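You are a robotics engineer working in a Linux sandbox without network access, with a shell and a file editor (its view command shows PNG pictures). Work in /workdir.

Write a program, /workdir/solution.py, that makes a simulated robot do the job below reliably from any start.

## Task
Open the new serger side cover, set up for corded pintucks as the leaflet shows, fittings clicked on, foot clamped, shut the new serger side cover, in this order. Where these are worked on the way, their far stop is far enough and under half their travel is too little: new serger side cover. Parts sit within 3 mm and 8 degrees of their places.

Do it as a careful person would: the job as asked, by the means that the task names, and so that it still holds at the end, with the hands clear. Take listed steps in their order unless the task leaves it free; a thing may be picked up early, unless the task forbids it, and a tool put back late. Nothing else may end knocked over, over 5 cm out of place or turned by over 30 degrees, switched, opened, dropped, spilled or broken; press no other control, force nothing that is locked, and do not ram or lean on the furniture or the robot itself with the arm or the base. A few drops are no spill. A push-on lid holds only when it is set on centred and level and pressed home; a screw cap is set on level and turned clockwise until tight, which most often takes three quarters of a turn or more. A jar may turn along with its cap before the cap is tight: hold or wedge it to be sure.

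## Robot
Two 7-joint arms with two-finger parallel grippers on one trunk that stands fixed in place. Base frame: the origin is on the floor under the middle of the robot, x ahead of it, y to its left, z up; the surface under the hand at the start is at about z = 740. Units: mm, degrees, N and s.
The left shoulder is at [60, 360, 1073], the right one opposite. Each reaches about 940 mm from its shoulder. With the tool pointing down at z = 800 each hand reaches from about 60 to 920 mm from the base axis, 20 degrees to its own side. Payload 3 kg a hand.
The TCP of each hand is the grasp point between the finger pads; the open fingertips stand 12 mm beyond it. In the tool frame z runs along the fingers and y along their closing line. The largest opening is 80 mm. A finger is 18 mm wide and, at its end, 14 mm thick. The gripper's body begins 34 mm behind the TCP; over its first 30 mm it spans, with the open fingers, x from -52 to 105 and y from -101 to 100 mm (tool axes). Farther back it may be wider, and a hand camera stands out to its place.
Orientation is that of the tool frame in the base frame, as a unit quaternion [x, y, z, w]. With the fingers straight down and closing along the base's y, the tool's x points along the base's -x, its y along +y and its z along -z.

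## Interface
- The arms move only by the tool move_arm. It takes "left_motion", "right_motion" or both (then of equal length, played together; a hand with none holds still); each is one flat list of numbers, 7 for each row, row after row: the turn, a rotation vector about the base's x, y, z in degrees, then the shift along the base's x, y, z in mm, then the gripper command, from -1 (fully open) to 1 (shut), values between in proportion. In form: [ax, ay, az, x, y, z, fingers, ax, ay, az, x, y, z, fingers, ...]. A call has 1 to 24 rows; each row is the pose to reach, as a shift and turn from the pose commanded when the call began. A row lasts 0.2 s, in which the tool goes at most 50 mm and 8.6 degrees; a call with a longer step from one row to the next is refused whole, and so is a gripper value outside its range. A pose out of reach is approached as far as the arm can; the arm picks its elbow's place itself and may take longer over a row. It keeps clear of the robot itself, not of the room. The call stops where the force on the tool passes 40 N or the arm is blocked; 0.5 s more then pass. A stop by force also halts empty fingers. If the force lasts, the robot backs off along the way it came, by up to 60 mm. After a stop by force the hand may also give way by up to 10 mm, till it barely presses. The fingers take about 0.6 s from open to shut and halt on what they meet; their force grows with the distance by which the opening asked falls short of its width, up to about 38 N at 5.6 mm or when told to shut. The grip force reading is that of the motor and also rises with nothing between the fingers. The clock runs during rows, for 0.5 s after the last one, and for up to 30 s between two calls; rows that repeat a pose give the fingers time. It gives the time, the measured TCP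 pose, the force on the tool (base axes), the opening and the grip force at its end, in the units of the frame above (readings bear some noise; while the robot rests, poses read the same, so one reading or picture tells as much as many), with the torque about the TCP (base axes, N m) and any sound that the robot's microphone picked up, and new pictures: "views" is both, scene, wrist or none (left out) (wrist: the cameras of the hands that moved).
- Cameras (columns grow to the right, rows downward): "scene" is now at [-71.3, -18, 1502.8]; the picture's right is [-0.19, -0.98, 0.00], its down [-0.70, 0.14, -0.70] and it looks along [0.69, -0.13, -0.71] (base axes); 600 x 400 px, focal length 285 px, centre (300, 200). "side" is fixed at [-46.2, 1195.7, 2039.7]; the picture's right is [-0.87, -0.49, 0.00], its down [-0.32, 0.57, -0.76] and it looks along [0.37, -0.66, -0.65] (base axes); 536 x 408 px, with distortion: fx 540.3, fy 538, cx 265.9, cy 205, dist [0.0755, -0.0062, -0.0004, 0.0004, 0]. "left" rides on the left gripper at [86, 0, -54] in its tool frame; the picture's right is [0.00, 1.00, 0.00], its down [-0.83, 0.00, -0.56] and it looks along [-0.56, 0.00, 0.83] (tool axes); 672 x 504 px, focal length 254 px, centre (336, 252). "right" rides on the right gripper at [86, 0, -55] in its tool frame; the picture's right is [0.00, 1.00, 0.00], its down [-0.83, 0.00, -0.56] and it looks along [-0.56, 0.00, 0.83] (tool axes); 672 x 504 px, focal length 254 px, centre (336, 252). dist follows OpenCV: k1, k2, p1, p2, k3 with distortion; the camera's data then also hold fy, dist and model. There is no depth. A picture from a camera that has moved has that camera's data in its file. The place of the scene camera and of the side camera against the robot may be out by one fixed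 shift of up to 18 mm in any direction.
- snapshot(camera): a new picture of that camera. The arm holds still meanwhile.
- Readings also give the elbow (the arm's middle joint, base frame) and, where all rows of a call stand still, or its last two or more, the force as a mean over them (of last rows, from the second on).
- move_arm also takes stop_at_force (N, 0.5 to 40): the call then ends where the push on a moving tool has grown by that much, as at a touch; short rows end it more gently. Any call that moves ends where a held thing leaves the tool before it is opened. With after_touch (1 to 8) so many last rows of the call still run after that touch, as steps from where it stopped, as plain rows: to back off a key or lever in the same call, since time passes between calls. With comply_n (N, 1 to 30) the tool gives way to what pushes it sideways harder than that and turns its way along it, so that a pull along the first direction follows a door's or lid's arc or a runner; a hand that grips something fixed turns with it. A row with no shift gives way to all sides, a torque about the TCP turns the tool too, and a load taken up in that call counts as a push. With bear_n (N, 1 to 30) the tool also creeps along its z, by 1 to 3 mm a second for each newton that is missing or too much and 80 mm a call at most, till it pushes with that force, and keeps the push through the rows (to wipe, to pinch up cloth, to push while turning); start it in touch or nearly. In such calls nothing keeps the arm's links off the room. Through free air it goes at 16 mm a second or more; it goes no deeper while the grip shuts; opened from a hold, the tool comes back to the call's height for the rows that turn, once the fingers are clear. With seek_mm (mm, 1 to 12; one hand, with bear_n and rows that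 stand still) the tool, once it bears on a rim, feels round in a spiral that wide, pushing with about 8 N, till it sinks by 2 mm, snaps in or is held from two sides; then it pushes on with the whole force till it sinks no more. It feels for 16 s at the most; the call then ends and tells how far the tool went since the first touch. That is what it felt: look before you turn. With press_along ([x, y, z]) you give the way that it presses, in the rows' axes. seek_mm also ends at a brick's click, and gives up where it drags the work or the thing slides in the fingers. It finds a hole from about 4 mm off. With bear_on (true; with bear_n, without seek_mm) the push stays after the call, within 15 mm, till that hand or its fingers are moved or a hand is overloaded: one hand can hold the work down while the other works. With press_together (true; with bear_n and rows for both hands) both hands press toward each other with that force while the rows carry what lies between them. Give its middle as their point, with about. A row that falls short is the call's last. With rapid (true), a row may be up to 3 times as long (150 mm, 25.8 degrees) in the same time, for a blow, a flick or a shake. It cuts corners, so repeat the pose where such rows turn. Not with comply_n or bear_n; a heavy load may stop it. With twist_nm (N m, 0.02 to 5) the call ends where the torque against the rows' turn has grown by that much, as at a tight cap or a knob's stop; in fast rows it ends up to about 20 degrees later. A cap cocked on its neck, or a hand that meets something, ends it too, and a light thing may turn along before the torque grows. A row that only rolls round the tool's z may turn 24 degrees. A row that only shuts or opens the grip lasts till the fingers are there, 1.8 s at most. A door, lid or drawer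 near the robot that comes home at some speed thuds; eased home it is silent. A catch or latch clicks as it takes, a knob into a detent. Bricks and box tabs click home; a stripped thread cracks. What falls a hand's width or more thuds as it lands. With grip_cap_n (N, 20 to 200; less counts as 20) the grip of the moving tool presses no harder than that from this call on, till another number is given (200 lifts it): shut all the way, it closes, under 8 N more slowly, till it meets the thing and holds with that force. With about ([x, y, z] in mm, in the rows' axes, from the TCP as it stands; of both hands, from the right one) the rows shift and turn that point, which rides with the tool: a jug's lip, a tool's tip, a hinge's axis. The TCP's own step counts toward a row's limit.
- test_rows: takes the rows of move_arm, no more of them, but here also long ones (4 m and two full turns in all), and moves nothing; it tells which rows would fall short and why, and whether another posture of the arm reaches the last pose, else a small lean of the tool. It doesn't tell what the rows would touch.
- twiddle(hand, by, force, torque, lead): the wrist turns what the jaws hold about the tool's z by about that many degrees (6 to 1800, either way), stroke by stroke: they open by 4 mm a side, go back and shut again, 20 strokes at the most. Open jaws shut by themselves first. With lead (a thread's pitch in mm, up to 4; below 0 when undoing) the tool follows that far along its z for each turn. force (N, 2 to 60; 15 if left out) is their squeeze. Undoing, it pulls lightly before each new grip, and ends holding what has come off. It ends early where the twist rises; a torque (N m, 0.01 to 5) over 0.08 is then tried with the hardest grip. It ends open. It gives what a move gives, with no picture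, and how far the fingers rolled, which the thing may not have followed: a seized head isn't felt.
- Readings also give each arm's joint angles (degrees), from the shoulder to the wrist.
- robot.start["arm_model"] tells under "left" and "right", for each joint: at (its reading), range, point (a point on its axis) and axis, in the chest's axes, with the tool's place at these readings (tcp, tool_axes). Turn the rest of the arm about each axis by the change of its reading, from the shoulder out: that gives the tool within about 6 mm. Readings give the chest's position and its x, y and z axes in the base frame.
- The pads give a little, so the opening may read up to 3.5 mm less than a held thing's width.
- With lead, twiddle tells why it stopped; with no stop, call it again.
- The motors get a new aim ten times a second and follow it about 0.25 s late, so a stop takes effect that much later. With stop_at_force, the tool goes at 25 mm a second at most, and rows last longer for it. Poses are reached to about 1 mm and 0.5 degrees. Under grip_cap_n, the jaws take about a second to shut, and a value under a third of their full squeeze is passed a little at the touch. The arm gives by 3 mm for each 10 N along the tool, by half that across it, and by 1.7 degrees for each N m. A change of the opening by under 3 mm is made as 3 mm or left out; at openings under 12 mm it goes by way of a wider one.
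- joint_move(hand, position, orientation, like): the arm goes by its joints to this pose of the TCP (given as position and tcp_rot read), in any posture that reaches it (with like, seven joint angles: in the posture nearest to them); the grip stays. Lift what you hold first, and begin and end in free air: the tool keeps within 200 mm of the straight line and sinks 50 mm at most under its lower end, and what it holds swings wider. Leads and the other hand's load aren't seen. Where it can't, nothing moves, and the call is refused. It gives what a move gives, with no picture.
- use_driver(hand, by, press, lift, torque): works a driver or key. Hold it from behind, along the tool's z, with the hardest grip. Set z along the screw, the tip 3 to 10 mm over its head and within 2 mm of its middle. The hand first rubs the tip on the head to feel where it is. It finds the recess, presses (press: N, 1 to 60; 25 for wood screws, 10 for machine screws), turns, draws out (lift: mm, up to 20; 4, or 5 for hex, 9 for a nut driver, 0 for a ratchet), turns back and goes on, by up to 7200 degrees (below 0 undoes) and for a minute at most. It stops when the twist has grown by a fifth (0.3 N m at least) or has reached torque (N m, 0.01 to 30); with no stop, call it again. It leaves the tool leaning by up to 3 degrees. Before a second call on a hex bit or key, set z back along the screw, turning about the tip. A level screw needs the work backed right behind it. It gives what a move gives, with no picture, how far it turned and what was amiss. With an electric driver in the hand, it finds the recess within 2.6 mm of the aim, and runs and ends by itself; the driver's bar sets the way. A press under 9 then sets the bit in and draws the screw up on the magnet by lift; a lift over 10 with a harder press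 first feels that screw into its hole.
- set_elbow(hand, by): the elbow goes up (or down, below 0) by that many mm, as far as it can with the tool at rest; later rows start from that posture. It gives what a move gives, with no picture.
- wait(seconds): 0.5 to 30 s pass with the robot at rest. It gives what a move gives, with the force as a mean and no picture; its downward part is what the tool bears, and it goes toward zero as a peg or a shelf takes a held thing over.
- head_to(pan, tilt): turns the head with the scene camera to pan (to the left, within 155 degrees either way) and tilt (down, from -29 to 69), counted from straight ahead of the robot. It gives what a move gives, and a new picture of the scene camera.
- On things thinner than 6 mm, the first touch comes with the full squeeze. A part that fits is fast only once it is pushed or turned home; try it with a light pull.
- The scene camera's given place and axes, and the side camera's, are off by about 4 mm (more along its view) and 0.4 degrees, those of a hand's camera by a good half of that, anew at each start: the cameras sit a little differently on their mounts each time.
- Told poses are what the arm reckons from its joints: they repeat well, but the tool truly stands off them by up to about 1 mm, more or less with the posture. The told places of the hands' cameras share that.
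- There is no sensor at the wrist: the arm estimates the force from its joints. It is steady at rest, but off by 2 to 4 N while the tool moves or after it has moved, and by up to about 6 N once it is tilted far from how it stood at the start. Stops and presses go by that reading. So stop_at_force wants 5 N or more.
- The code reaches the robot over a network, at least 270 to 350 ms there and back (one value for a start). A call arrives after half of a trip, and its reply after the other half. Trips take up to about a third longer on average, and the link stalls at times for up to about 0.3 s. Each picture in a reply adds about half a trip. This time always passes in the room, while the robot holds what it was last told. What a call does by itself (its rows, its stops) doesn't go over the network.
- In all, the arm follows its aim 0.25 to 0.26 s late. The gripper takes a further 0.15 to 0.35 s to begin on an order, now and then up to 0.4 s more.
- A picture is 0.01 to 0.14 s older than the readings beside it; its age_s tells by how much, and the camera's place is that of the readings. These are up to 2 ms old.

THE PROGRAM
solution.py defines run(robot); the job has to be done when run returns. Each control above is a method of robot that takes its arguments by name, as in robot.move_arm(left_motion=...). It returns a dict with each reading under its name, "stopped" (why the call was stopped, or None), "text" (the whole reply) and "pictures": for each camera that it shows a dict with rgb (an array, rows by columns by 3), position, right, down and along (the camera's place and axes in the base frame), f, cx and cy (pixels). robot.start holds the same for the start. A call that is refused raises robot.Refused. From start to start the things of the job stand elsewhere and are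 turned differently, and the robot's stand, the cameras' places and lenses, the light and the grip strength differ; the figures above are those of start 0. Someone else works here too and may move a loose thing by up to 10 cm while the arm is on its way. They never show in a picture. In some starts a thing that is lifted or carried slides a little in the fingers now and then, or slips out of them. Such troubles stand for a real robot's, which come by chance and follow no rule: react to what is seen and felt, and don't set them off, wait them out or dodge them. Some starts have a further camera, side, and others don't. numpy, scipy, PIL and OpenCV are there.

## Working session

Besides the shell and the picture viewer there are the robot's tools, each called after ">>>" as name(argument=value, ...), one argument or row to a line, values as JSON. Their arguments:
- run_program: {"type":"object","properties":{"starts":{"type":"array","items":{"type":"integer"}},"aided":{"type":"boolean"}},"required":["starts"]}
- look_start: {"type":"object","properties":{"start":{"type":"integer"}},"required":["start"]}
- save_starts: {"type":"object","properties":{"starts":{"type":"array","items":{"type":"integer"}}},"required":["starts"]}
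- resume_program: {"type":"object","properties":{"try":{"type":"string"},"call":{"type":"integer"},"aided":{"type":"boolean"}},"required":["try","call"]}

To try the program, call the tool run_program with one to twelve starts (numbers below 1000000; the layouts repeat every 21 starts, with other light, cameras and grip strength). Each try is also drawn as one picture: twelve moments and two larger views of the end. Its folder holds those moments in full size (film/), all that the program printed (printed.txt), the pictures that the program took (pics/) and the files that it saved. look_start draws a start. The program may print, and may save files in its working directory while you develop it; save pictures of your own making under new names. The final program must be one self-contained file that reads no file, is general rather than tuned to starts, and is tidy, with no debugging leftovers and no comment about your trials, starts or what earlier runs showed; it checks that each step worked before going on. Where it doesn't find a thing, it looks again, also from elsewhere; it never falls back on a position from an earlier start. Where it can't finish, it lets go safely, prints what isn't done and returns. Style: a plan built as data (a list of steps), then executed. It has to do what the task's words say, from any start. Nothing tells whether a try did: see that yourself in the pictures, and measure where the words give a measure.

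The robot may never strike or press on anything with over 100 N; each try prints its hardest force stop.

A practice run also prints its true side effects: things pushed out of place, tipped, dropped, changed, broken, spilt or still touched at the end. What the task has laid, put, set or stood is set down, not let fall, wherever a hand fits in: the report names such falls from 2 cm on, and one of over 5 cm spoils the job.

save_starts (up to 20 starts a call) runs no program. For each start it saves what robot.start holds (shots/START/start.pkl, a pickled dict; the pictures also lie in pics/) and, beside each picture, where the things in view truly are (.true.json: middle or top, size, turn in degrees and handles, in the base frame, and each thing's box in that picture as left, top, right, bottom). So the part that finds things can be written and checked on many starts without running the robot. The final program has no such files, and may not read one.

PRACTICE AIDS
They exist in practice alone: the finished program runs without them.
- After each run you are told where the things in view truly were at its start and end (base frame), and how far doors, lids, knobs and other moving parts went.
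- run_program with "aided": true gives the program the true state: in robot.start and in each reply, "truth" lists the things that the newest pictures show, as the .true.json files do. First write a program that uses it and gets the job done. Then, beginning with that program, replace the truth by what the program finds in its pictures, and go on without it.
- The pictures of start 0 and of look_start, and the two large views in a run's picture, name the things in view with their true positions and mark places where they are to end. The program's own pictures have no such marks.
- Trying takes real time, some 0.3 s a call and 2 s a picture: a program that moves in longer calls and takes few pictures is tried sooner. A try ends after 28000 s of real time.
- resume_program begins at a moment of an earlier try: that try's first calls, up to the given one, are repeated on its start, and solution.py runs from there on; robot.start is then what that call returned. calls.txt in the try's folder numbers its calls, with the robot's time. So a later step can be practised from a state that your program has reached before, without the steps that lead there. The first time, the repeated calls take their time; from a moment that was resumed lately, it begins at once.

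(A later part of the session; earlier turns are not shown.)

```bash
cd /workdir && cat src/d_hand.py src/e_eye.py
```

```text
# ---------------------------------------------------------------- moving

OPEN, FREE = 80.0, 16.0
NO_LOAD = np.empty((0, 4))
HOMES = {"left": (400, 380, 1250), "right": (400, -450, 1250)}
HEAD = Block((-250, -130, 0), (20, 100, 1650))
Step = collections.namedtuple("Step", "pose posture room")


def wanted_room(at_end, shifts):
    """The clearance to keep on a way, at shifts from one of its ends."""
    return np.minimum(22.0, at_end - 2 + 0.12 * np.linalg.norm(shifts, axis=-1))


def toll(steps):
    """The length of a way; stretches close to things count for more."""
    return sum(np.linalg.norm(b.pose.p - a.pose.p) * max(1.0, 2.5 - b.room / 25) for a, b in zip(steps, steps[1:]))


class Hand:
    """One arm with its gripper and its camera."""

    def __init__(self, rig, side):
        start = rig.robot.start
        self.rig, self.side = rig, side
        chest = Pose(start["chest position"], np.array(start["chest axes"], float).T)
        self.chain = Chain(start["arm_model"][side], chest)
        self.middle = 55.0 * self.chain.handed
        self.opening, self.load = OPEN, NO_LOAD
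        self.correction = ORIGIN
        self.read(start)
        self.aim = self.pose
        self.home = Pose(HOMES[side], pointing(0, 0))
        self.rest = min(self.chain.reaching(self.home), key=self.chain.strain)

    def read(self, reply):
        def reading(name):
            return np.array(reply[f"{self.side}_{name}"], float)
        self.pose = Pose(reading("position"), Rotation.from_quat(reading("tcp_rot")).as_matrix())
        self.joints, self.force = reading("joint angles"), reading("contact_force")
        self.gap = float(reading("finger_gap"))

    def balls(self):
        """The hand and what it holds, in the tool's frame."""
        return np.vstack([hand_balls(max(self.gap, self.opening)), self.load])

    def bulk(self):
        """The whole arm as something for the other one to keep away from."""
        hand = np.vstack([ball_line((0, -70, -55), (0, 70, -55), 62, 3), [(0, 0, -15, 55), (80, 0, -65, 48)],
                          ball_line((0, 0, -130), (0, 0, -230), 75, 3)])
        return Balls(np.vstack([carried(np.vstack([hand, self.load]), self.pose), self.chain.balls(self.joints) + (0, 0, 0, 20)]))

    def hand_room(self, solids, poses):
        own = self.balls()
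        return clearance([*solids, HEAD], [carried(own, pose) for pose in poses])

    def links_room(self, solids, postures):
        return np.minimum(clearance([*solids, HEAD], self.chain.balls(postures)) - 4, self.chain.fold_room(postures))

    def postures_for(self, solids, way, postures=None):
        """Postures in which the arm can begin a way, the best first: (merit, clearance on the way, posture)."""
        rows = self.chain.follow(sweep(way), self.chain.reaching(way[0]) if postures is None else postures)
        if not len(rows):
            return []
        rooms = self.links_room(solids, rows).min(1)
        merits = np.minimum(rooms, 12) / 16 + np.minimum(rooms, 30) / 150 - self.chain.strain(rows).max(1)
        return [(merits[k], rooms[k], rows[k, 0]) for k in np.argsort(-merits) if rooms[k] > 1]

    def arm_room(self, solids, way):
        """The clearance of the arm along a way, in its best posture."""
        return next((room for _, room, _ in self.postures_for(solids, way)), -1.0)

    def play(self, poses, **options):
        """Goes through the poses, a row each. False if the arm was stopped on the way."""
        command = float(np.clip(1 - self.opening / 40, -1, 1))
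        views = options.pop("views", None)
        for first in range(0, len(poses), 24):
            part = poses[first:first + 24]
            rows = [float(x) for pose in part
                    for x in (*rotation_vector(pose.R @ self.aim.R.T), *(pose.p - self.aim.p), command)]
            if views and first + 24 >= len(poses):
                options["views"] = views
            self.rig.call("move_arm", **{f"{self.side}_motion": rows}, **options)
            if self.rig.halt:
                return False
            self.aim = part[-1]
        return True

    def go(self, *way, step=25.0, pause=True, **options):
        """Goes straight from pose to pose, pausing for a row at each or only at the last."""
        legs = [between(a, b, step) + [b] * (pause or b is way[-1]) for a, b in zip((self.aim, *way), way)]
        return self.play(sum(legs, []), **options)

    def must_go(self, *way, **options):
        if not self.go(*way, **options):
            raise Trouble(f"the {self.side} hand was stopped: {self.rig.halt}")

    def go_exactly(self, goal, **options):
        """Goes to a pose in free air, and then takes out what it has missed by."""
        self.must_go(goal, **options)
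        self.aim = self.pose
        if np.linalg.norm(self.pose.p - goal.p) > 0.3:
            self.must_go(goal)
            self.aim = self.pose

    def touch(self, goal, step=4.0, force=6.0):
        """Goes toward the goal till it meets something. Returns how far short of the goal that is."""
        short = np.inf
        for more in (0, 3, 6, 6):
            stopped = not self.go(goal, step=step, stop_at_force=force + more)
            before, short = short, np.linalg.norm(goal.p - self.pose.p)
            if not stopped or short < 5 or before - short < 1:
                break
        return short

    def press(self, limit=36.0):
        """Pushes down a little at a time, till something snaps home. False if nothing does."""
        start, heard = self.aim, len(self.rig.sounds)
        for _ in range(10):
            if not self.go(self.aim.shifted(-2.5 * Z), step=1.3) or self.force[2] > limit or self.rig.heard(heard):
                break
        self.go(Pose(self.pose.p, start.R))
        return self.rig.heard(heard)

    def grip(self, opening):
        self.opening = opening
        self.play([self.aim] * 2)

    def look(self):
        self.play([self.aim], views="wrist")
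        return View(self, self.rig.reply["pictures"][self.side])

    def steps_along(self, solids, poses, posture, least):
        """Steps through a row of poses, as far as the arm gets with at least these clearances."""
        steps = []
        for pose, room, need in zip(poses, self.hand_room(solids, poses), np.broadcast_to(least, len(poses))):
            rows = self.chain.follow([pose], posture)
            if room < need or not len(rows) or len(steps) > 2 and self.links_room(solids, rows[0, 0]) < 1:
                break
            posture = rows[0, 0]
            steps.append(Step(pose, posture, room))
        return steps

    def exits(self, solids, pose, posture):
        """Rows of steps from a pose up into free air, straight or first aside; the roomiest first."""
        own = carried(self.balls(), pose)
        here = clearance(solids, own)

        def merit(aside):
            shifts = shifts_along([aside, aside + 180 * Z])
            lack = (wanted_room(here, shifts) - clearance(solids, swept(own, shifts))).max()
            return -max(lack, 0) - 0.02 * np.linalg.norm(aside)
        for aside in sorted([0 * Z, *rings((30, 10), (70, 20), (130, 30), count=8)], key=merit, reverse=True)[:8]:
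            turning = pose.shifted(aside)
            poses = sweep([pose, turning, turning.shifted(max(1330 - turning.p[2], 0) * Z)])
            least = np.minimum(wanted_room(here, np.array([other.p for other in poses]) - pose.p), 5)
            steps = self.steps_along(solids, poses, posture, least)
            if any(step.room > FREE for step in steps):
                yield steps

    def swing(self, solids, start, end):
        """The steps by which the joints go evenly from one posture to another, if that is well clear of everything."""
        postures = np.linspace(start, end, int(np.abs(end - start).max() / 2) + 2)
        links, poses = self.links_room(solids, postures), self.chain.poses(postures)
        if links.min() < min(FREE, links[0] - 1, links[-1] - 1) or self.hand_room(solids, poses[-1:0:-5]).min() < FREE:
            return []
        rooms = self.hand_room(solids, poses)
        return [Step(*step) for step in zip(poses, postures, rooms)] if rooms[1:].min() > FREE else []

    def stopovers(self, solids, leaving, coming, count=320):
        """Postures in free air, strewn at random between two sets of postures and the posture of rest."""
        a, b = CHANCE.choice(leaving, count), CHANCE.choice(coming, count)
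        a[::4], b[1::4] = self.rest, self.rest
        strewn = a + (b - a) * CHANCE.random((count, 1)) + CHANCE.normal(0, 25, (count, 7)) * CHANCE.random((count, 1))
        strewn = np.clip(strewn, self.chain.low + 8, self.chain.high - 8)
        poses = self.chain.poses(strewn)
        rooms = np.minimum(self.links_room(solids, strewn), self.hand_room(solids, poses))
        return strewn[(rooms > 1.5 * FREE) & [pose.p[0] > 300 and pose.p[2] < 1400 and pose.R[2, 2] < 0.2 for pose in poses]]

    def across(self, solids, outs, backs):
        """The shortest route that leaves by one of the exits and comes in by another, or None.

        A swing from posture to posture is tested once it is part of the shortest route that is left;
        where one fails, the untested ones that are like it become less promising.
        """
        leaving, coming = ([steps[:k + 1] for steps in exits for k in np.flatnonzero([s.room > FREE for s in steps])[::3]]
                           for exits in (outs, backs))
        gates = [[way[-1].posture for way in ways] for ways in (leaving, coming)]
        postures = np.vstack([*gates, self.rest, self.stopovers(solids, *gates)])
        places, turned = self.chain.forward(postures)[0], postures * (2, 2, 2, 2, 0.6, 1, 0.6)
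        efforts, source, swings = distance_matrix(turned, turned), len(postures), {}
        costs, untested = np.pad(60 + efforts + 1.4 * distance_matrix(places, places), (0, 2)), np.ones_like(efforts)
        costs[source, :len(leaving)] = [1 + toll(way) for way in leaving]
        costs[len(leaving):len(leaving + coming), source + 1] = [1 + toll(way) for way in coming]
        while len(swings) < 600:
            _, before = dijkstra(costs, indices=source, return_predecessors=True)
            path = [before[source + 1]]
            while path[0] >= 0 and before[path[0]] != source:
                path.insert(0, before[path[0]])
            if path[0] < 0:
                break
            pairs = list(zip(path, path[1:]))
            if all(pair in swings for pair in pairs):
                middle = [step for pair in pairs for step in swings[pair][1:]]
                return leaving[path[0]] + middle[:-1] + coming[path[-1] - len(leaving)][::-1]
            for a, b in sorted(set(pairs) - set(swings)):
                swings[a, b], untested[a, b] = self.swing(solids, postures[a], postures[b]), 0
                costs[a, b] = 60 + efforts[a, b] + toll(swings[a, b]) if swings[a, b] else 0
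                if not swings[a, b]:
                    costs[:source, :source] += 40 * untested * np.outer(*np.exp(-efforts[[a, b]] / 80))
        return None

    def plan(self, solids, goal, then=()):
        """The steps of a route to the goal, in a posture in which the poses after it can be reached; or None."""
        ends = self.hand_room(solids, [self.aim, goal])
        choices = self.postures_for(solids, [goal, *then]) if ends[1] > 2 else []
        if not choices:
            return None
        poses = sweep([self.aim, goal])
        places = np.array([pose.p for pose in poses])
        wanted = np.minimum(wanted_room(ends[0], places - self.aim.p), wanted_room(ends[1], places - goal.p))
        straight = self.steps_along(solids, poses, self.joints, wanted - 1)
        onward = len(straight) == len(poses) and self.postures_for(solids, [goal, *then], straight[-1].posture)
        if onward and onward[0][0] > choices[0][0] - 0.15:
            return straight
        tried, outs = [], list(itertools.islice(self.exits(solids, self.aim, self.joints), 3))
        for _, _, posture in sorted(choices, key=lambda choice: np.linalg.norm(choice[2] - self.joints) / 1200 - choice[0]):
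            if outs and len(tried) < 3 and all(np.abs(posture - other).max() > 30 for other in tried):
                tried.append(posture)
                backs = list(itertools.islice(self.exits(solids, goal, posture), 3))
                if route := backs and self.across(solids, outs, backs):
                    return route
        return straight if onward else None

    def hop(self, step):
        """Goes to a step by its joints. False if the robot knows no such way."""
        try:
            self.rig.call("joint_move", hand=self.side, position=step.pose.p.tolist(), like=step.posture.tolist(),
                          orientation=Rotation.from_matrix(step.pose.R).as_quat().tolist())
        except Refusal:
            return False
        if self.rig.halt:
            raise Trouble(f"the {self.side} hand was stopped: {self.rig.halt}")
        self.aim = step.pose
        return True

    def take_route(self, solids, route):
        """Goes by its joints where it is in free air, so that the elbow is under control; elsewhere by slow rows."""
        for free, stretch in itertools.groupby(route[1:], key=lambda step: step.room > FREE):
            steps = list(stretch)
            if not free:
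                self.must_go(*(step.pose for step in steps), step=12, pause=False)
            while free and steps:
                near = np.cumprod([np.abs(step.posture - self.joints).max() < 60 for step in steps]).sum()
                clear = (k for k in range(near - 1, -1, -2) if self.swing(solids, self.joints, steps[k].posture))
                k = next((k for k in itertools.islice(clear, 0, 9, 3) if self.hop(steps[k])), None)
                if k is None:
                    k = min(3, len(steps) - 1)
                    self.must_go(*(step.pose for step in steps[:k + 1]), step=12, pause=False)
                steps = steps[k + 1:]
        self.aim = self.pose


class Rig:
    """The robot: it keeps both hands' readings, and what was last heard, up to date."""

    def __init__(self, robot):
        self.robot, self.reply, self.sounds, self.halt = robot, robot.start, [], None
        self.left, self.right = Hand(self, "left"), Hand(self, "right")

    def call(self, control, **arguments):
        try:
            self.reply = getattr(self.robot, control)(**arguments)
        except self.robot.Refused as refusal:
            raise Refusal(f"{control} was refused: {refusal}") from None
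        lines = self.reply["text"].splitlines()
        self.sounds += [line for line in lines if line.startswith("heard")]
        self.halt = self.reply["stopped"] or next((line for line in lines if "out of reach" in line), None)
        for hand in (self.left, self.right):
            if f"{hand.side}_position" in self.reply:
                hand.read(self.reply)
            if self.halt:
                hand.aim = hand.pose
        if self.halt and "left the tool" in self.halt:
            self.left.load = self.right.load = NO_LOAD
            raise Trouble("what was gripped has slipped out of the fingers")
        return self.reply

    def heard(self, since):
        """Whether something has clicked or snapped since that many sounds were heard."""
        return any("click" in sound or "snap" in sound for sound in self.sounds[since:])


# ---------------------------------------------------------------- seeing

COLOURS = {"red": (0.70, 0.25, 0.26), "orange": (0.52, 0.25, 0.09), "yellow": (0.56, 0.45, 0.11),
           "blue": (0.15, 0.30, 0.43), "purple": (0.17, 0.08, 0.25), "wood": (0.80, 0.63, 0.47)}
DARKEST = {"grey": 0.54, "black": 0.25}


class View:
    """A picture from a hand's camera."""

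    def __init__(self, hand, picture):
        axes = np.array([picture[name] for name in ("right", "down", "along")], float).T
        self.hand, self.told = hand, Pose(hand.pose.at(HAND_CAMERA.p), Rotation.from_matrix(axes).as_matrix())
        self.pose, self.tool, self.gap = self.told @ hand.correction, hand.pose, hand.gap
        self.focal, self.centre = picture["f"], vec(picture["cx"], picture["cy"]) - 0.5
        self.raw = np.asarray(picture["rgb"], np.uint8)
        self.clear = self.uncovered(hand.gap)
        shown = self.raw[self.clear][::7].astype(np.float32)
        sums = shown.sum(1)
        self.white = np.median(shown[sums >= np.percentile(sums, 75)], axis=0)
        self.masks = {}

    def uncovered(self, gap):
        """Where the hand's own fingers and body don't hide the room."""
        mask = np.ones(self.raw.shape[:2], np.uint8)
        pieces = [corners((-20, -40, -40), (21, 40, -33))]
        for side in (1, -1):
            pad = corners((-10, -1, -7), (10, 15, 13))
            shank = np.vstack([corners((-11, 4, -7), (11, 15, -5)), corners((-12, 10, -36), (12, 29, -30))])
            pieces += [(piece + (0, gap / 2, 0)) * (1, side, 1) for piece in (pad, shank)]
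        for piece in pieces:
            local = HAND_CAMERA.local(piece)
            pixels = local[:, :2] / local[:, 2:] * self.focal + self.centre
            cv2.fillConvexPoly(mask, cv2.convexHull(pixels.round().astype(np.int32)), 0)
        mask[int(self.centre[1] + 0.8 * self.focal):] = 0
        return cv2.erode(mask, np.ones((5, 5), np.uint8), borderValue=0) > 0

    def project(self, points):
        """The pixels of points; those behind the camera fall far outside the picture."""
        local = self.pose.local(points)
        depth = local[..., 2:]
        return np.where(depth > 10, local[..., :2] / np.maximum(depth, 10) * self.focal + self.centre, -1e4)

    def rays(self, pixels):
        flat = (np.asarray(pixels, float) - self.centre) / self.focal
        return unit(np.concatenate([flat, np.ones_like(flat[..., :1])], -1) @ self.pose.R.T)

    def at_height(self, pixels, z):
        rays = self.rays(pixels)
        return self.pose.p + rays * (z - self.pose.p[2]) / np.minimum(rays[..., 2:], -1e-3)

    def shows(self, pixels, mask=None):
        """Whether the pixels lie in the uncovered part of the picture, or in a mask."""
        rows, columns = self.clear.shape
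        column, row = np.moveaxis(np.clip(pixels + 0.5, 0, (columns - 1, rows - 1)).astype(int), -1, 0)
        return (self.clear if mask is None else mask)[row, column]

    def covered_by(self, solids):
        mask = np.zeros(self.clear.shape, np.uint8)
        for pixels in (self.project(solid.corners()) for solid in solids):
            if pixels.min() > -5e3:
                cv2.fillConvexPoly(mask, cv2.convexHull(np.int32(pixels)), 1)
        return mask > 0

    def tinted(self, colour, points):
        """Whether the picture has a colour where these points would be."""
        if colour not in self.masks:
            self.masks[colour] = looks(self.raw / self.white, colour) & self.clear
        return self.shows(self.project(points), self.masks[colour])

    def compare(self, earlier):
        """Marks as "new" what stands out in this view, but didn't in an earlier one from the same place."""
        def standing_out(rgb):
            rgb = cv2.GaussianBlur(np.float32(rgb), (0, 0), 0.8)
            return np.abs(rgb - cv2.medianBlur(np.uint8(np.clip(rgb * 200, 0, 255)), 61) / 200).max(-1)
        pixels = np.moveaxis(np.indices(self.clear.shape)[::-1], 0, -1)
        before = earlier.colours(earlier.project(self.at_height(pixels, TABLE)))
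        rise = standing_out(self.raw / self.white) - ndimage.maximum_filter(standing_out(before), 3)
        self.masks["new"] = (rise > 0.04) & self.clear

    def colours(self, pixels):
        """The colours at rows of pixels, as shares of white."""
        return cv2.remap(self.raw, np.float32(pixels), None, cv2.INTER_LINEAR) / self.white


def strength(rgb, colour):
    """How much of a colour there is: about 1 on it and 0 beside it, in proportion where they mix."""
    if colour in DARKEST:
        return rgb.mean(-1) * -1.6
    chroma = vec(*COLOURS[colour]) - np.mean(COLOURS[colour])
    return rgb @ (chroma / (chroma @ chroma))


def looks(rgb, colour, leeway=1.0):
    """Which of the colours could be this one, in any light or shade."""
    hsv = cv2.cvtColor(np.float32(rgb).reshape(1, -1, 3), cv2.COLOR_RGB2HSV).reshape(rgb.shape)
    hue, saturation, value = np.moveaxis(hsv, -1, 0)
    if colour in DARKEST:
        return (value < DARKEST[colour] * leeway) & (saturation * value < 0.08 * leeway)
    own_hue, own_saturation, _ = cv2.cvtColor(np.float32([[COLOURS[colour]]]), cv2.COLOR_RGB2HSV)[0, 0]
    spread = 12 if own_hue < 60 or colour == "red" else 30
    return ((np.abs(wrapped(hue - own_hue)) < spread * leeway) & (saturation * value > 0.05 / leeway) &
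            (saturation > 0.5 * own_saturation / leeway ** 2) & (saturation < 1.55 * own_saturation * leeway))
```

```bash
cd /workdir && cat src/a_math.py src/b_body.py src/c_scene.py; cat devtail.py; cat mk.sh lg.sh rs.sh
```

```text
"""Sets a serger up for corded pintucks with two arms.

Lengths are in mm, angles in degrees, forces in N. Places on the serger are given in its own
frame (u to its back, v to its left, z up from the floor), whose origin is on the side cover's hinge.
"""
import collections
import contextlib
import copy
import functools
import itertools
import math

import cv2
import numpy as np
from scipy import ndimage
from scipy.optimize import least_squares
from scipy.sparse.csgraph import dijkstra
from scipy.spatial import cKDTree, distance_matrix
from scipy.spatial.transform import Rotation

X, Y, Z = np.eye(3)
TABLE = 740.0
CHANCE = np.random.default_rng(1)


class Trouble(Exception):
    """A step did not do what it should."""


class Refusal(Trouble):
    """The robot hasn't begun on an order."""


# ---------------------------------------------------------------- geometry

def vec(*values):
    return np.array(values, float)


def unit(v):
    v = np.asarray(v, float)
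    return v / np.linalg.norm(v, axis=-1, keepdims=True)


def turn(axis, degrees):
    """The rotation matrix about a unit axis."""
    a = math.radians(degrees)
    k = np.array([[0, -axis[2], axis[1]], [axis[2], 0, -axis[0]], [-axis[1], axis[0], 0]])
    return np.eye(3) + math.sin(a) * k + (1 - math.cos(a)) * k @ k


def rotation_vector(matrix):
    """Axis times angle, in degrees."""
    return np.degrees(cv2.Rodrigues(np.ascontiguousarray(matrix))[0].ravel())


def from_vector(degrees):
    return cv2.Rodrigues(np.radians(np.asarray(degrees, float)))[0]


def heading(v):
    return math.degrees(math.atan2(v[1], v[0]))


def wrapped(degrees):
    return (degrees + 180.0) % 360.0 - 180.0


def corners(low, high):
    return np.array(list(itertools.product(*zip(low, high))), float)


def rings(*profile, count=28):
    """The corners of a round piece, from (radius, height) pairs."""
    around = np.arange(count) * 2 * math.pi / count
    return np.array([(r * math.cos(a), r * math.sin(a), z) for r, z in profile for a in around])


def grid(low, high, spacing):
    x, y = np.meshgrid(*[np.arange(a, b + spacing / 2, spacing) for a, b in zip(low[:2], high[:2])], indexing="ij")
    return np.stack([x, y, 0 * x], -1)


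class Pose:
    """A place and an orientation; also the frame that they span."""

    def __init__(self, p, R=np.eye(3)):
        self.p, self.R = np.array(p, float), np.array(R, float)

    def __matmul__(self, other):
        return Pose(self.at(other.p), self.R @ other.R)

    def at(self, points):
        return np.asarray(points, float) @ self.R.T + self.p

    def local(self, points):
        return (np.asarray(points, float) - self.p) @ self.R

    def inverse(self):
        return Pose(-self.p @ self.R, self.R.T)

    def shifted(self, by):
        return Pose(self.p + by, self.R)

    def backed(self, by):
        return self.shifted(-by * self.R[:, 2])

    @property
    def upright(self):
        return self.R[2, 2] > 0.95

    @property
    def yaw(self):
        return heading(self.R[:, 0])


ORIGIN = Pose((0, 0, 0))


def level(x, y, z, yaw=0.0):
    return Pose((x, y, z), turn(Z, yaw))


def pointing(azimuth, tilt):
    """Tool axes with a level closing line, the fingers tilted from straight down toward the azimuth.

    The camera is under the fingers when the tilt is positive, and over them when it is negative.
    """
    return turn(Z, azimuth) @ turn(Y, 180.0 - tilt)


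def placed(R, point, tip):
    """The tool pose that brings a spot of the tool to a point."""
    return Pose(point - R @ vec(*tip), R)


def spun(pose, degrees, centre):
    """A pose turned about the upright line through a point."""
    return Pose(centre, turn(Z, degrees)) @ pose.shifted(-centre)


def all_round(pose, centre, step):
    return [spun(pose, yaw, centre) for yaw in range(0, 360, step)]


def between(a, b, step=45.0, swing=8.0):
    """Poses along the straight way from a to b, without a."""
    w = rotation_vector(b.R @ a.R.T)
    n = max(1, math.ceil(np.linalg.norm(b.p - a.p) / step), math.ceil(np.linalg.norm(w) / swing))
    return [Pose(a.p + (b.p - a.p) * k / n, from_vector(w * k / n) @ a.R) for k in range(1, n + 1)]


def sweep(way, step=20.0, swing=6.0):
    """The same along a way from pose to pose, with its start."""
    return [way[0], *(pose for a, b in zip(way, way[1:]) for pose in between(a, b, step, swing))]


# ---------------------------------------------------------------- the robot's body

def ball_box(low, high, radius, spacing):
    """Balls (x, y, z, radius) that line a box from inside."""
    axes = [np.linspace(a + radius, b - radius, math.ceil((b - a - 2 * radius) / spacing) + 1)
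            for a, b in zip(low, high)]
    grid = np.stack(np.meshgrid(*axes, indexing="ij"), -1).reshape(-1, 3)
    outer = ((grid == grid.min(0)) | (grid == grid.max(0))).any(1)
    return np.c_[grid[outer], np.full(outer.sum(), radius)]


def ball_line(a, b, radius, count):
    centres = np.linspace(a, b, count, axis=-2)
    return np.concatenate([centres, np.broadcast_to(radius, centres.shape[:-1])[..., None]], -1)


PALM = np.vstack([
    ball_box((-20, -102, -102), (20, 101, -34), 9, 13),
    ball_line((0, 0, -70), (0, 0, -100), (24, 30, 33), 3),
    ball_box((-53, -17, -82), (-28, 17, -43), 5, 9),
    ball_line((28, 0, -95), (84, 0, -70), 7, 7),
    ball_box((74, -14, -83), (111, 14, -47), 8, 11),
    ball_line((0, 0, -148), (0, 0, -240), 46, 5),
    [(34 * math.cos(a), 34 * math.sin(a), -118, 11) for a in np.arange(16) * math.pi / 8],
    ball_line((0, 45, -128), (0, 70, -128), 24, 2),
    ball_line((0, -45, -114), (0, -92, -114), 10, 4)])
FINGER = np.vstack([
    ball_box((-9, 0, -6), (9, 14, 12), 2.5, 6.5),
    ball_line((-5, 14, -10), (-5, 21, -28), 5.5, 3),
    ball_line((5, 14, -10), (5, 21, -28), 5.5, 3)])
PAD_MIDDLE, PAD_TIP = (0, 0, 3), (9, 0, 12)
HAND_CAMERA = Pose((86, 0, -54), np.array([[0, 1, 0], [-0.827, 0, -0.5622], [-0.5622, 0, 0.827]]).T)


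def hand_balls(gap):
    finger = FINGER + (0, gap / 2, 0, 0)
    return np.vstack([PALM, finger, finger * (1, -1, 1, 1)])


def carried(balls, pose):
    return np.c_[pose.at(balls[:, :3]), balls[:, 3]]


def swept(balls, shifts):
    """Sets of balls at each of the shifts; the shifts are counted by the last axis but two."""
    return balls[..., None, :, :] + np.pad(shifts, [(0, 0)] * (np.ndim(shifts) - 1) + [(0, 1)])[..., None, :]


def shifts_along(way):
    """Shifts at short steps from none through those of the way."""
    return np.vstack([np.linspace(a, b, int(np.linalg.norm(b - a) / 15) + 2) for a, b in zip([0 * Z, *way], way)])


class Chain:
    """Kinematics of one arm. Postures are rows of seven joint angles, and come in stacks."""

    STRAIN = vec(0.3, 0.2, 1.5, 0.0, 0.2, 0.0, 0.05)
    FOLD = 171.0
    SEEDS = np.random.default_rng(0).uniform((-40, 0, -70, 80, -160, 0, -205), (100, 60, 70, 150, 160, 90, 115), (120, 7))

    def __init__(self, model, chest):
        self.zero = np.array(model["at"], float)
        self.low, self.high = np.array(model["range"], float).T
        self.high[3] = min(self.high[3], self.FOLD)
        self.points = chest.at(model["point"])
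        self.axes = unit(np.array(model["axis"], float) @ chest.R.T)
        self.crosses = np.cross(np.eye(3), self.axes[:, None])
        axes = Rotation.from_matrix(np.array(model["tool_axes"], float).T).as_matrix()
        self.tool = chest @ Pose(model["tcp"], axes)
        self.handed = -np.sign(model["point"][0][1])

    def forward(self, postures):
        """The tool's places and axes, and a point on each joint's axis with that axis."""
        angles = np.radians(postures - self.zero)[..., None, None]
        turns = np.eye(3) + np.sin(angles) * self.crosses + (1 - np.cos(angles)) * (self.crosses @ self.crosses)
        R, t = np.eye(3), np.zeros(3)
        points, axes = np.empty((2, *np.shape(postures), 3))
        for i in range(7):
            points[..., i, :], axes[..., i, :] = R @ self.points[i] + t, R @ self.axes[i]
            R = R @ turns[..., i, :, :]
            t = points[..., i, :] - R @ self.points[i]
        return R @ self.tool.p + t, R @ self.tool.R, points, axes

    def poses(self, postures):
        return [Pose(p, R) for p, R in zip(*self.forward(postures)[:2])]

    def solve(self, pose, postures, rounds=8):
        """The postures nearest to the given ones that reach a pose, and which of them do."""
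        low, high = np.minimum(self.low + 3, postures), np.maximum(self.high - 3, postures)
        for _ in range(rounds):
            p, R, points, axes = self.forward(postures)
            twist = Rotation.from_matrix(pose.R @ R.swapaxes(1, 2)).as_rotvec()
            error = np.c_[(pose.p - p) / 400, twist][..., None]
            there = np.abs(error).max((1, 2)) < 0.002
            if there.all():
                break
            slopes = np.concatenate([np.cross(axes, p[:, None] - points) / 400, axes], -1)
            for _ in range(2):
                step = np.degrees(slopes @ np.linalg.solve(slopes.swapaxes(1, 2) @ slopes + 4e-4 * np.eye(6), error))[..., 0]
                slopes[((postures <= low) & (step < 0)) | ((postures >= high) & (step > 0))] = 0
            postures = np.clip(postures + step / np.maximum(np.abs(step).max(1, keepdims=True) / 25, 1), low, high)
        return postures, there

    def follow(self, poses, postures):
        """The rows of postures in which the arm goes through the poses, from those postures that it can."""
        rows = np.reshape(postures, (-1, 1, 7))
        for pose in poses:
            if len(rows):
                postures, there = self.solve(pose, rows[:, -1])
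                smooth = np.abs(postures - rows[:, -1]).max(1) < 20
                rows = np.concatenate([rows, postures[:, None]], 1)[there & smooth]
        return rows[:, 1:]

    def reaching(self, pose):
        """Postures of all kinds that reach a pose."""
        postures, there = self.solve(pose, self.SEEDS, 22)
        return postures[there & (np.abs(postures[:, 2]) < 110)]

    def strain(self, postures):
        """How unnatural postures are; it rises steeply near the joints' limits."""
        shares = (2 * postures - self.low - self.high) / (self.high - self.low)
        return (self.STRAIN * shares ** 2 + 0.7 * shares ** 16).sum(-1)

    def fold_room(self, postures):
        """How far the wrist keeps from the shoulder, whose housing stands out toward it when the upper arm is rolled."""
        return 5.5 * (self.FOLD - postures[..., 3] - 11 * np.sin(np.radians(postures[..., 2])) ** 2)

    def spare(self, pose):
        """How much farther the arm could stretch."""
        to_shoulder = self.points[0] - pose.backed(207).p
        along = to_shoulder @ pose.R[:, 2]
        return 712 - math.hypot(along, math.sqrt(to_shoulder @ to_shoulder - along ** 2) - 88)

    def balls(self, postures):
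        """Balls that hold the elbow, the forearm and the wrist. The forearm is cranked inward."""
        _, _, points, axes = self.forward(postures)
        elbow, wrist, inward = points[..., 3, :], points[..., 5, :], axes[..., 5, :] * self.handed
        back = axes[..., 4, :] * np.sign(np.sum(axes[..., 4, :] * (elbow - wrist), -1, keepdims=True))
        lines = [(wrist, wrist + 78 * inward, 54, 3),
                 (wrist + 80 * inward + 50 * back, wrist + 50 * inward + 190 * back, 48, 4),
                 (wrist + 230 * back, wrist + 330 * back, 62, 3),
                 (elbow - 50 * axes[..., 3, :], elbow + 50 * axes[..., 3, :], 66, 2)]
        return np.concatenate([ball_line(*line) for line in lines], -2)

# ---------------------------------------------------------------- things in the way

def joined(a, b):
    """The signed distance to a corner, from the signed distances to its two faces."""
    return np.hypot(np.maximum(a, 0), np.maximum(b, 0)) + np.minimum(np.maximum(a, b), 0)


class Solid:
    """Something that fills part of the box of the given half sizes round its frame's origin."""

    def __init__(self, frame, half):
        self.frame, self.half = frame, vec(*half)
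        reach = np.abs(frame.R) @ self.half
        self.low, self.high = frame.p - reach, frame.p + reach

    def moved(self, pose):
        other = copy.copy(self)
        Solid.__init__(other, pose @ self.frame, self.half)
        return other

    def corners(self):
        return self.frame.at(corners(-self.half, self.half))


class Block(Solid):
    """A box between two corners, its edges along y rounded."""

    def __init__(self, low, high, rounding=0.0):
        super().__init__(Pose((vec(*low) + high) / 2), (vec(*high) - low) / 2)
        self.rounding = rounding

    def distance(self, points):
        d = np.abs(self.frame.local(points)) - self.half
        return joined(joined(d[..., 0] + self.rounding, d[..., 2] + self.rounding) - self.rounding, d[..., 1])

    def balls(self):
        return carried(ball_box(-self.half, self.half, min(*self.half, 4), 10), self.frame)


class Post(Solid):
    """A cylinder or cone on its foot."""

    def __init__(self, foot, height, radius, top_radius=None):
        self.radii = radius, top_radius or radius
        super().__init__(Pose(vec(*foot) + height / 2 * Z), (max(self.radii), max(self.radii), height / 2))

    def radius(self, z):
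        return np.interp(z, (-self.half[2], self.half[2]), self.radii)

    def distance(self, points):
        x, y, z = np.moveaxis(self.frame.local(points), -1, 0)
        return joined(np.hypot(x, y) - self.radius(z), np.abs(z) - self.half[2])

    def balls(self):
        size = min(*self.half, 3)
        heights = np.linspace(size - self.half[2], self.half[2] - size, math.ceil((self.half[2] - size) / 6) + 1)
        points = rings(*[(self.radius(z) - size, z) for z in heights], count=1 if self.half[0] <= size else 14)
        return np.c_[self.frame.at(points), np.full(len(points), size)]


class Relief:
    """Things of no known shape, given as heights over a grid on the table."""

    def __init__(self, cells, heights):
        self.spacing = cells[1, 0, 0] - cells[0, 0, 0]
        self.low, self.high = cells[0, 0] + TABLE * Z, cells[-1, -1] + max(heights.max(), TABLE) * Z
        levels = np.arange(TABLE, self.high[2] + 80, self.spacing)
        self.field = ndimage.distance_transform_edt(levels > heights[..., None], self.spacing) - self.spacing / 2

    def distance(self, points):
        return ndimage.map_coordinates(self.field, (points - self.low).T / self.spacing, order=1, mode="nearest")


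class Balls:
    """A body made of balls."""

    def __init__(self, balls):
        self.balls = balls
        self.low, self.high = (balls[:, :3] - balls[:, 3:]).min(0), (balls[:, :3] + balls[:, 3:]).max(0)

    def distance(self, points):
        return (np.linalg.norm(points[:, None] - self.balls[:, :3], axis=-1) - self.balls[:, 3]).min(1)


def clearance(solids, balls, enough=40.0):
    """The least distance from balls (one set, or a stack of sets) to the solids."""
    balls = np.asarray(balls)
    flat = balls.reshape(-1, 4)
    least = np.full(len(flat), enough)
    low, high = flat[:, :3] - flat[:, 3:] - enough, flat[:, :3] + flat[:, 3:] + enough
    lowest, highest = low.min(0, initial=np.inf), high.max(0, initial=-np.inf)
    for solid in solids:
        if (solid.low < highest).all() and (solid.high > lowest).all():
            near = np.flatnonzero(((low < solid.high) & (high > solid.low)).all(1))
            least[near] = np.minimum(least[near], solid.distance(flat[near, :3]) - flat[near, 3])
    return least.reshape(balls.shape[:-1]).min(-1)


def distances(solids, points, enough=40.0):
    """The distance from each of the points to the solids."""
    return clearance(solids, np.insert(points, 3, 0, axis=-1)[..., None, :], enough)


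# ---- dev logging
import pickle as _pickle, time as _time, traceback as _tb, builtins as _b
_LOG=open('log.txt','w');_VIEWS=[];_S={'n':0,'job':None}
def _r(x,n=1): return np.round(np.asarray(x,float),n).tolist()
def _log(*a):
    j=_S['job'];_b.print(f"[{_S['n']} t{j.rig.reply.get('time',0):.0f}]" if j else '',*a,file=_LOG,flush=True)
def print(*a):
    _log('#####',*a)
    if not str(a[0]).startswith('done'): _b.print(f"[{_S['n']}]",*a)
    import sys
    e=sys.exc_info()[1]
    if e is not None and not isinstance(e,Trouble): _b.print('BUG',_tb.format_exc()[-500:]);_log('BUG',_tb.format_exc())
def tilt_of(R): return math.degrees(math.atan2(-R[2, 0], -R[2, 2]))
Hand.azimuth=lambda self,R: self.middle + wrapped(heading(R[:, 1]) - 90.0 - self.middle)
def _loc(p):
    F=_S['job'].bench.serger
    return _r(F.local(p) if F else p)
def _pp(P):
    if P is None: return None
    F=_S['job'].bench.serger
    return f"{_loc(P.p)} yaw {wrapped(P.yaw-(F.yaw if F else 0)):.1f} lean {math.degrees(math.acos(np.clip(P.R[2,2],-1,1))):.0f}"
def _wrap(cls,name,post):
    f=getattr(cls,name)
    def g(self,*a,**k):
        t=_time.process_time();out=f(self,*a,**k);post(self,out,_time.process_time()-t,*a,**k);return out
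    setattr(cls,name,g)
_call=Rig.call
def _c(self,control,**k):
    n=len(self.sounds);_S['n']+=1
    try: out=_call(self,control,**k)
    except Trouble as t:
        h=self.left if k.get('hand')=='left' else self.right;_log('  REFUSED',str(t)[:70],_r(h.pose.p,0),_r(h.joints,0),_r(k.get('position',0),0),_r(k.get('like',0),0));raise
    if self.halt or len(self.sounds)>n or control not in('move_arm','joint_move') or 'seek_mm' in k:
        h=self.left if 'left_motion' in k or k.get('hand')=='left' else self.right
        _log('  call',control,h.side,_loc(h.pose.p),'F',_r(h.force),'gap',h.gap,self.sounds[n:],(self.halt or '')[:(220 if '40 N' in (self.halt or '') else 40)],[l for l in out['text'].splitlines() if l.split(':')[0].split('_')[0].split()[0] not in('left','right','time','chest','head','stopped','heard')][:3] if 'seek_mm' in k else '')
    return out
Rig.call=_c
def _look(h,v,t):
    _VIEWS.append(dict(n=_S['n'],side=h.side,tool=(h.pose.p,h.pose.R),gap=h.gap,truth=h.rig.reply.get('truth')));_log('  look',h.side,_loc(h.pose.p),f'az {h.azimuth(h.pose.R):.0f} tilt {tilt_of(h.pose.R):.0f} gap {h.gap}')
_wrap(Hand,'look',_look)
_wrap(Hand,'touch',lambda h,o,t,*a,**k:_log('  touch short',_r(o),_loc(h.pose.p)))
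_wrap(Hand,'press',lambda h,o,t,*a,**k:_log('  press',o,_loc(h.pose.p)))
_wrap(Hand,'grip',lambda h,o,t,*a,**k:_log('  grip',a,h.gap))
_wrap(Hand,'plan',lambda h,o,t,s,g,*a,**k:(o is None or t>2) and _log('  plan',h.side,_loc(g.p),f'az {h.azimuth(g.R):.0f} tilt {tilt_of(g.R):.0f}',o and (len(o),sum(x[2]>FREE for x in o)),f'{t:.1f}s',_r(h.joints,0)))
_wrap(Worker,'set_down',lambda w,o,t,*a,**k:_log('  set_down height',_r(o)))
_wrap(Worker,'feel_in',lambda w,o,t,*a,**k:_log('  feel_in height',_r(o)))
_wrap(Bench,'find',lambda b,o,t,p,*a,**k:_log('  find',p.name,o,_pp(p.pose),f'{t:.1f}s'))
_wrap(Bench,'find_serger',lambda b,o,t,*a,**k:_log('  serger',b.serger and (_r(b.serger.p),_r(b.serger.yaw,2))))
_meas=Bench.measure
def _m(b,p,views,*a,**k):
    before=p.pose;o=_meas(b,p,views,*a,**k)
    import sys
    if sys._getframe(1).f_code.co_name!='review' or not o: _log('  measure',sys._getframe(1).f_code.co_name,p.name,o,_pp(p.pose),'by',_r(p.pose.p-before.p),_r(fit(views,p.kind.shape,p.pose,(0,)*6,reaches=(2,))[1],2))
    return o
Bench.measure=_m
_chk=Hold.check
def _ck(h):
    s=h.pose;o=_chk(h);_VIEWS[-1]['hold']=(h.part.name,s.p,s.R)
    if h.pose is not s: _log('  SLID in hand',_r(h.pose.p-s.p),_r(rotation_vector(h.pose.R@s.R.T)))
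    return o
Hold.check=_ck
_wrap(Job,'see_at_plate',lambda j,o,t,h,p:_log('  at plate',p.name,_r(o.p),_r(o.yaw)))
_wrap(Bench,'find_plate',lambda b,o,t,v:_log('  plate',_pp(b.plate)))
def _tl(R): return round(math.copysign(math.degrees(math.acos(-R[2,2])),tilt_of(R)))
_wrap(Chooser,'next_leg',lambda c,o,t,*a:_log('  move',o.part.name,o.take.hand.side,'tilt',_tl(o.take.pose.R),_tl(o.leave.pose.R),'az',round(o.take.hand.azimuth(o.take.pose.R)),round(o.take.hand.azimuth(o.leave.pose.R)),'room',round(o.take.score),round(o.leave.score),_r(o.take.loaded[0],0),o.leave.spot.ground[0],_pp(o.leave.place),'offset',_r(o.leave.spot.offset.p[2]),_r(rotation_vector(o.leave.spot.offset.R),0),f'{t:.0f}s'))
_wrap(Bench,'candidates',lambda b,o,t,p,v,pl,f=False:f and _log('  candidates',p.name,len(v),[_pp(x) for x in o[:4]],f'{t:.0f}s'))
_wrap(Hand,'take_route',lambda h,o,t,s,r:len(h.load) and _log('  carried',len(r),'top',round(max(x.pose.p[2] for x in r))))
_play=Hand.play
def _p(h,poses,**k):
    q0=h.joints;q=h.chain.follow(poses,q0);q=q[0,-1] if len(q) else None
    o=_play(h,poses,**k)
    if o and (q is None or np.abs(q-h.joints).max()>4): _log('  JOINTS',h.side,len(poses),_r(q0,0),'->',_r(h.joints,0),'model',q is not None and _r(q,0))
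    return o
Hand.play=_p
_wrap(Hand,'take_route',lambda h,o,t,s,r:np.abs(h.joints-r[-1].posture).max()>4 and _log('  ROUTE END',h.side,_r(h.joints,0),'planned',_r(r[-1].posture,0)))
_hi=Hold.__init__
def _hin(h,*a): _hi(h,*a);_log('  HOLD',h.part.name,h.gap)
Hold.__init__=_hin
import zlib as _z, base64 as _b64
_RESUME=None
def _flat(x):
    if isinstance(x,Pose): return ('POSE',x.p.tolist(),x.R.tolist())
    if isinstance(x,Part): return ('PART',x.name)
    if isinstance(x,Hand): return ('HAND',x.side)
    if isinstance(x,dict): return {k:_flat(v) for k,v in x.items()}
    if type(x) in (list,tuple): return type(x)(_flat(v) for v in x)
    return x
def _unflat(x,j):
    if type(x) is tuple and x and type(x[0]) is str and x[0] in('POSE','PART','HAND'): return Pose(*x[1:]) if x[0]=='POSE' else j.parts[x[1]] if x[0]=='PART' else getattr(j,x[1])
    if isinstance(x,dict): return {k:_unflat(v,j) for k,v in x.items()}
    if type(x) in (list,tuple): return type(x)(_unflat(v,j) for v in x)
    return x
_rel=Relief.__init__
def _ri(s,cells,heights): _rel(s,cells,heights);s.heights=heights
Relief.__init__=_ri
def _save(j,title):
    b=j.bench;pick=lambda o,*no:_flat({k:v for k,v in vars(o).items() if k not in no})
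    st=dict(n=_S['n'],title=title,bench=pick(b,'parts','clutter','bare'),bare=None if b.bare is None else np.uint8(np.minimum(b.bare,255)),heights=b.clutter and np.int16(b.clutter[0].heights),
            parts={k:pick(p,'kind') for k,p in j.parts.items()},hands={h.side:_flat(dict(correction=h.correction,opening=h.opening,aim=h.aim,load=h.load)) for h in (j.left,j.right)},
            first=[(v.hand.side,_flat(v.pose)) for v in j.first_views],hold=j.hold and {**pick(j.hold,'back'),'back':()},model={k:j.rig.robot.start.get(k) for k in('arm_model','chest position','chest axes')})
    open(f"state_{_S['n']}.b64",'w').write(_b64.b64encode(_z.compress(_pickle.dumps(st))).decode())
def _restore(j,st):
    vars(j.bench).update(_unflat(st['bench'],j));j.bench.bare=None if st['bare'] is None else st['bare']*1.0
    if len(st['heights']): j.bench.clutter=[Relief(grid(*REACH,10),st['heights']*1.0)]
    for k,v in st['parts'].items(): vars(j.parts[k]).update(_unflat(v,j))
    for k,v in st['hands'].items(): vars(getattr(j,k)).update(_unflat(v,j))
    if st['hold']: j.hold=Hold.__new__(Hold);vars(j.hold).update(_unflat(st['hold'],j))
    _S['n']=st['n']
_co=carry_out
def carry_out(job,title,*a):
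    if _RESUME and not _S.get('on') and title!=_RESUME['title']: return True
    _S['on']=True;_S['title']=title;_save(job,title);return _co(job,title,*a)
_rec=Job.recover
def _rc(j,*a): _save(j,_S.get('title'));return _rec(j,*a)
Job.recover=_rc
_init=Job.__init__
def _i(self,robot):
    if _RESUME: robot.start.update({k:v for k,v in _RESUME['model'].items() if k not in robot.start})
    _init(self,robot);_S['job']=self
    if _RESUME: _restore(self,_RESUME)
Job.__init__=_i
_run=run
def run(robot):
    try: _run(robot)
    except Exception: _b.print(_tb.format_exc()[-900:]);_log(_tb.format_exc())
    j=_S['job'];F=j.bench.serger
    _pickle.dump(dict(views=_VIEWS,corr={h.side:(h.correction.p,h.correction.R) for h in (j.left,j.right)},serger=F and (F.p,F.R)),open('views.pkl','wb'))
    _b.print('calls',_S['n'],'cpu',round(_time.process_time()))
#!/bin/bash
cd /workdir; if [ "$1" = final ]; then cat src/*.py > solution.py; else cat src/*.py devtail.py > solution.py; fi; python -m py_compile solution.py && python -m pyflakes solution.py 2>/dev/null | head; wc -l solution.py
#!/bin/bash
# lg.sh RUN START [from] [to] : dev log between call numbers
awk -v a=${3:-0} -v b=${4:-99999} '{n=substr($1,2)+0; if($1!~/^\[/||(n>=a&&n<=b))print}' /workdir/runs/$1_start$2/log.txt | grep -v "ROUTE\|grip (" | uniq | awk '{k=$3 $4; if($3=="plan"&&k==p){c++; if(c>1)next} else c=0; p=k; print}' | cut -c1-${W:-180} | head -${N:-70}
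#!/bin/bash
# rs.sh RUN_startS N [exp.py] : solution.py that resumes the program's state at call N
cd /workdir; (cat src/*.py devtail.py; echo "_RESUME=_pickle.loads(_z.decompress(_b64.b64decode('$(cat runs/$1/state_$2.b64)')))"; [ -n "$3" ] && cat $3) > solution.py; python -m py_compile solution.py && python -m pyflakes solution.py 2>/dev/null | head -5; wc -c solution.py
```

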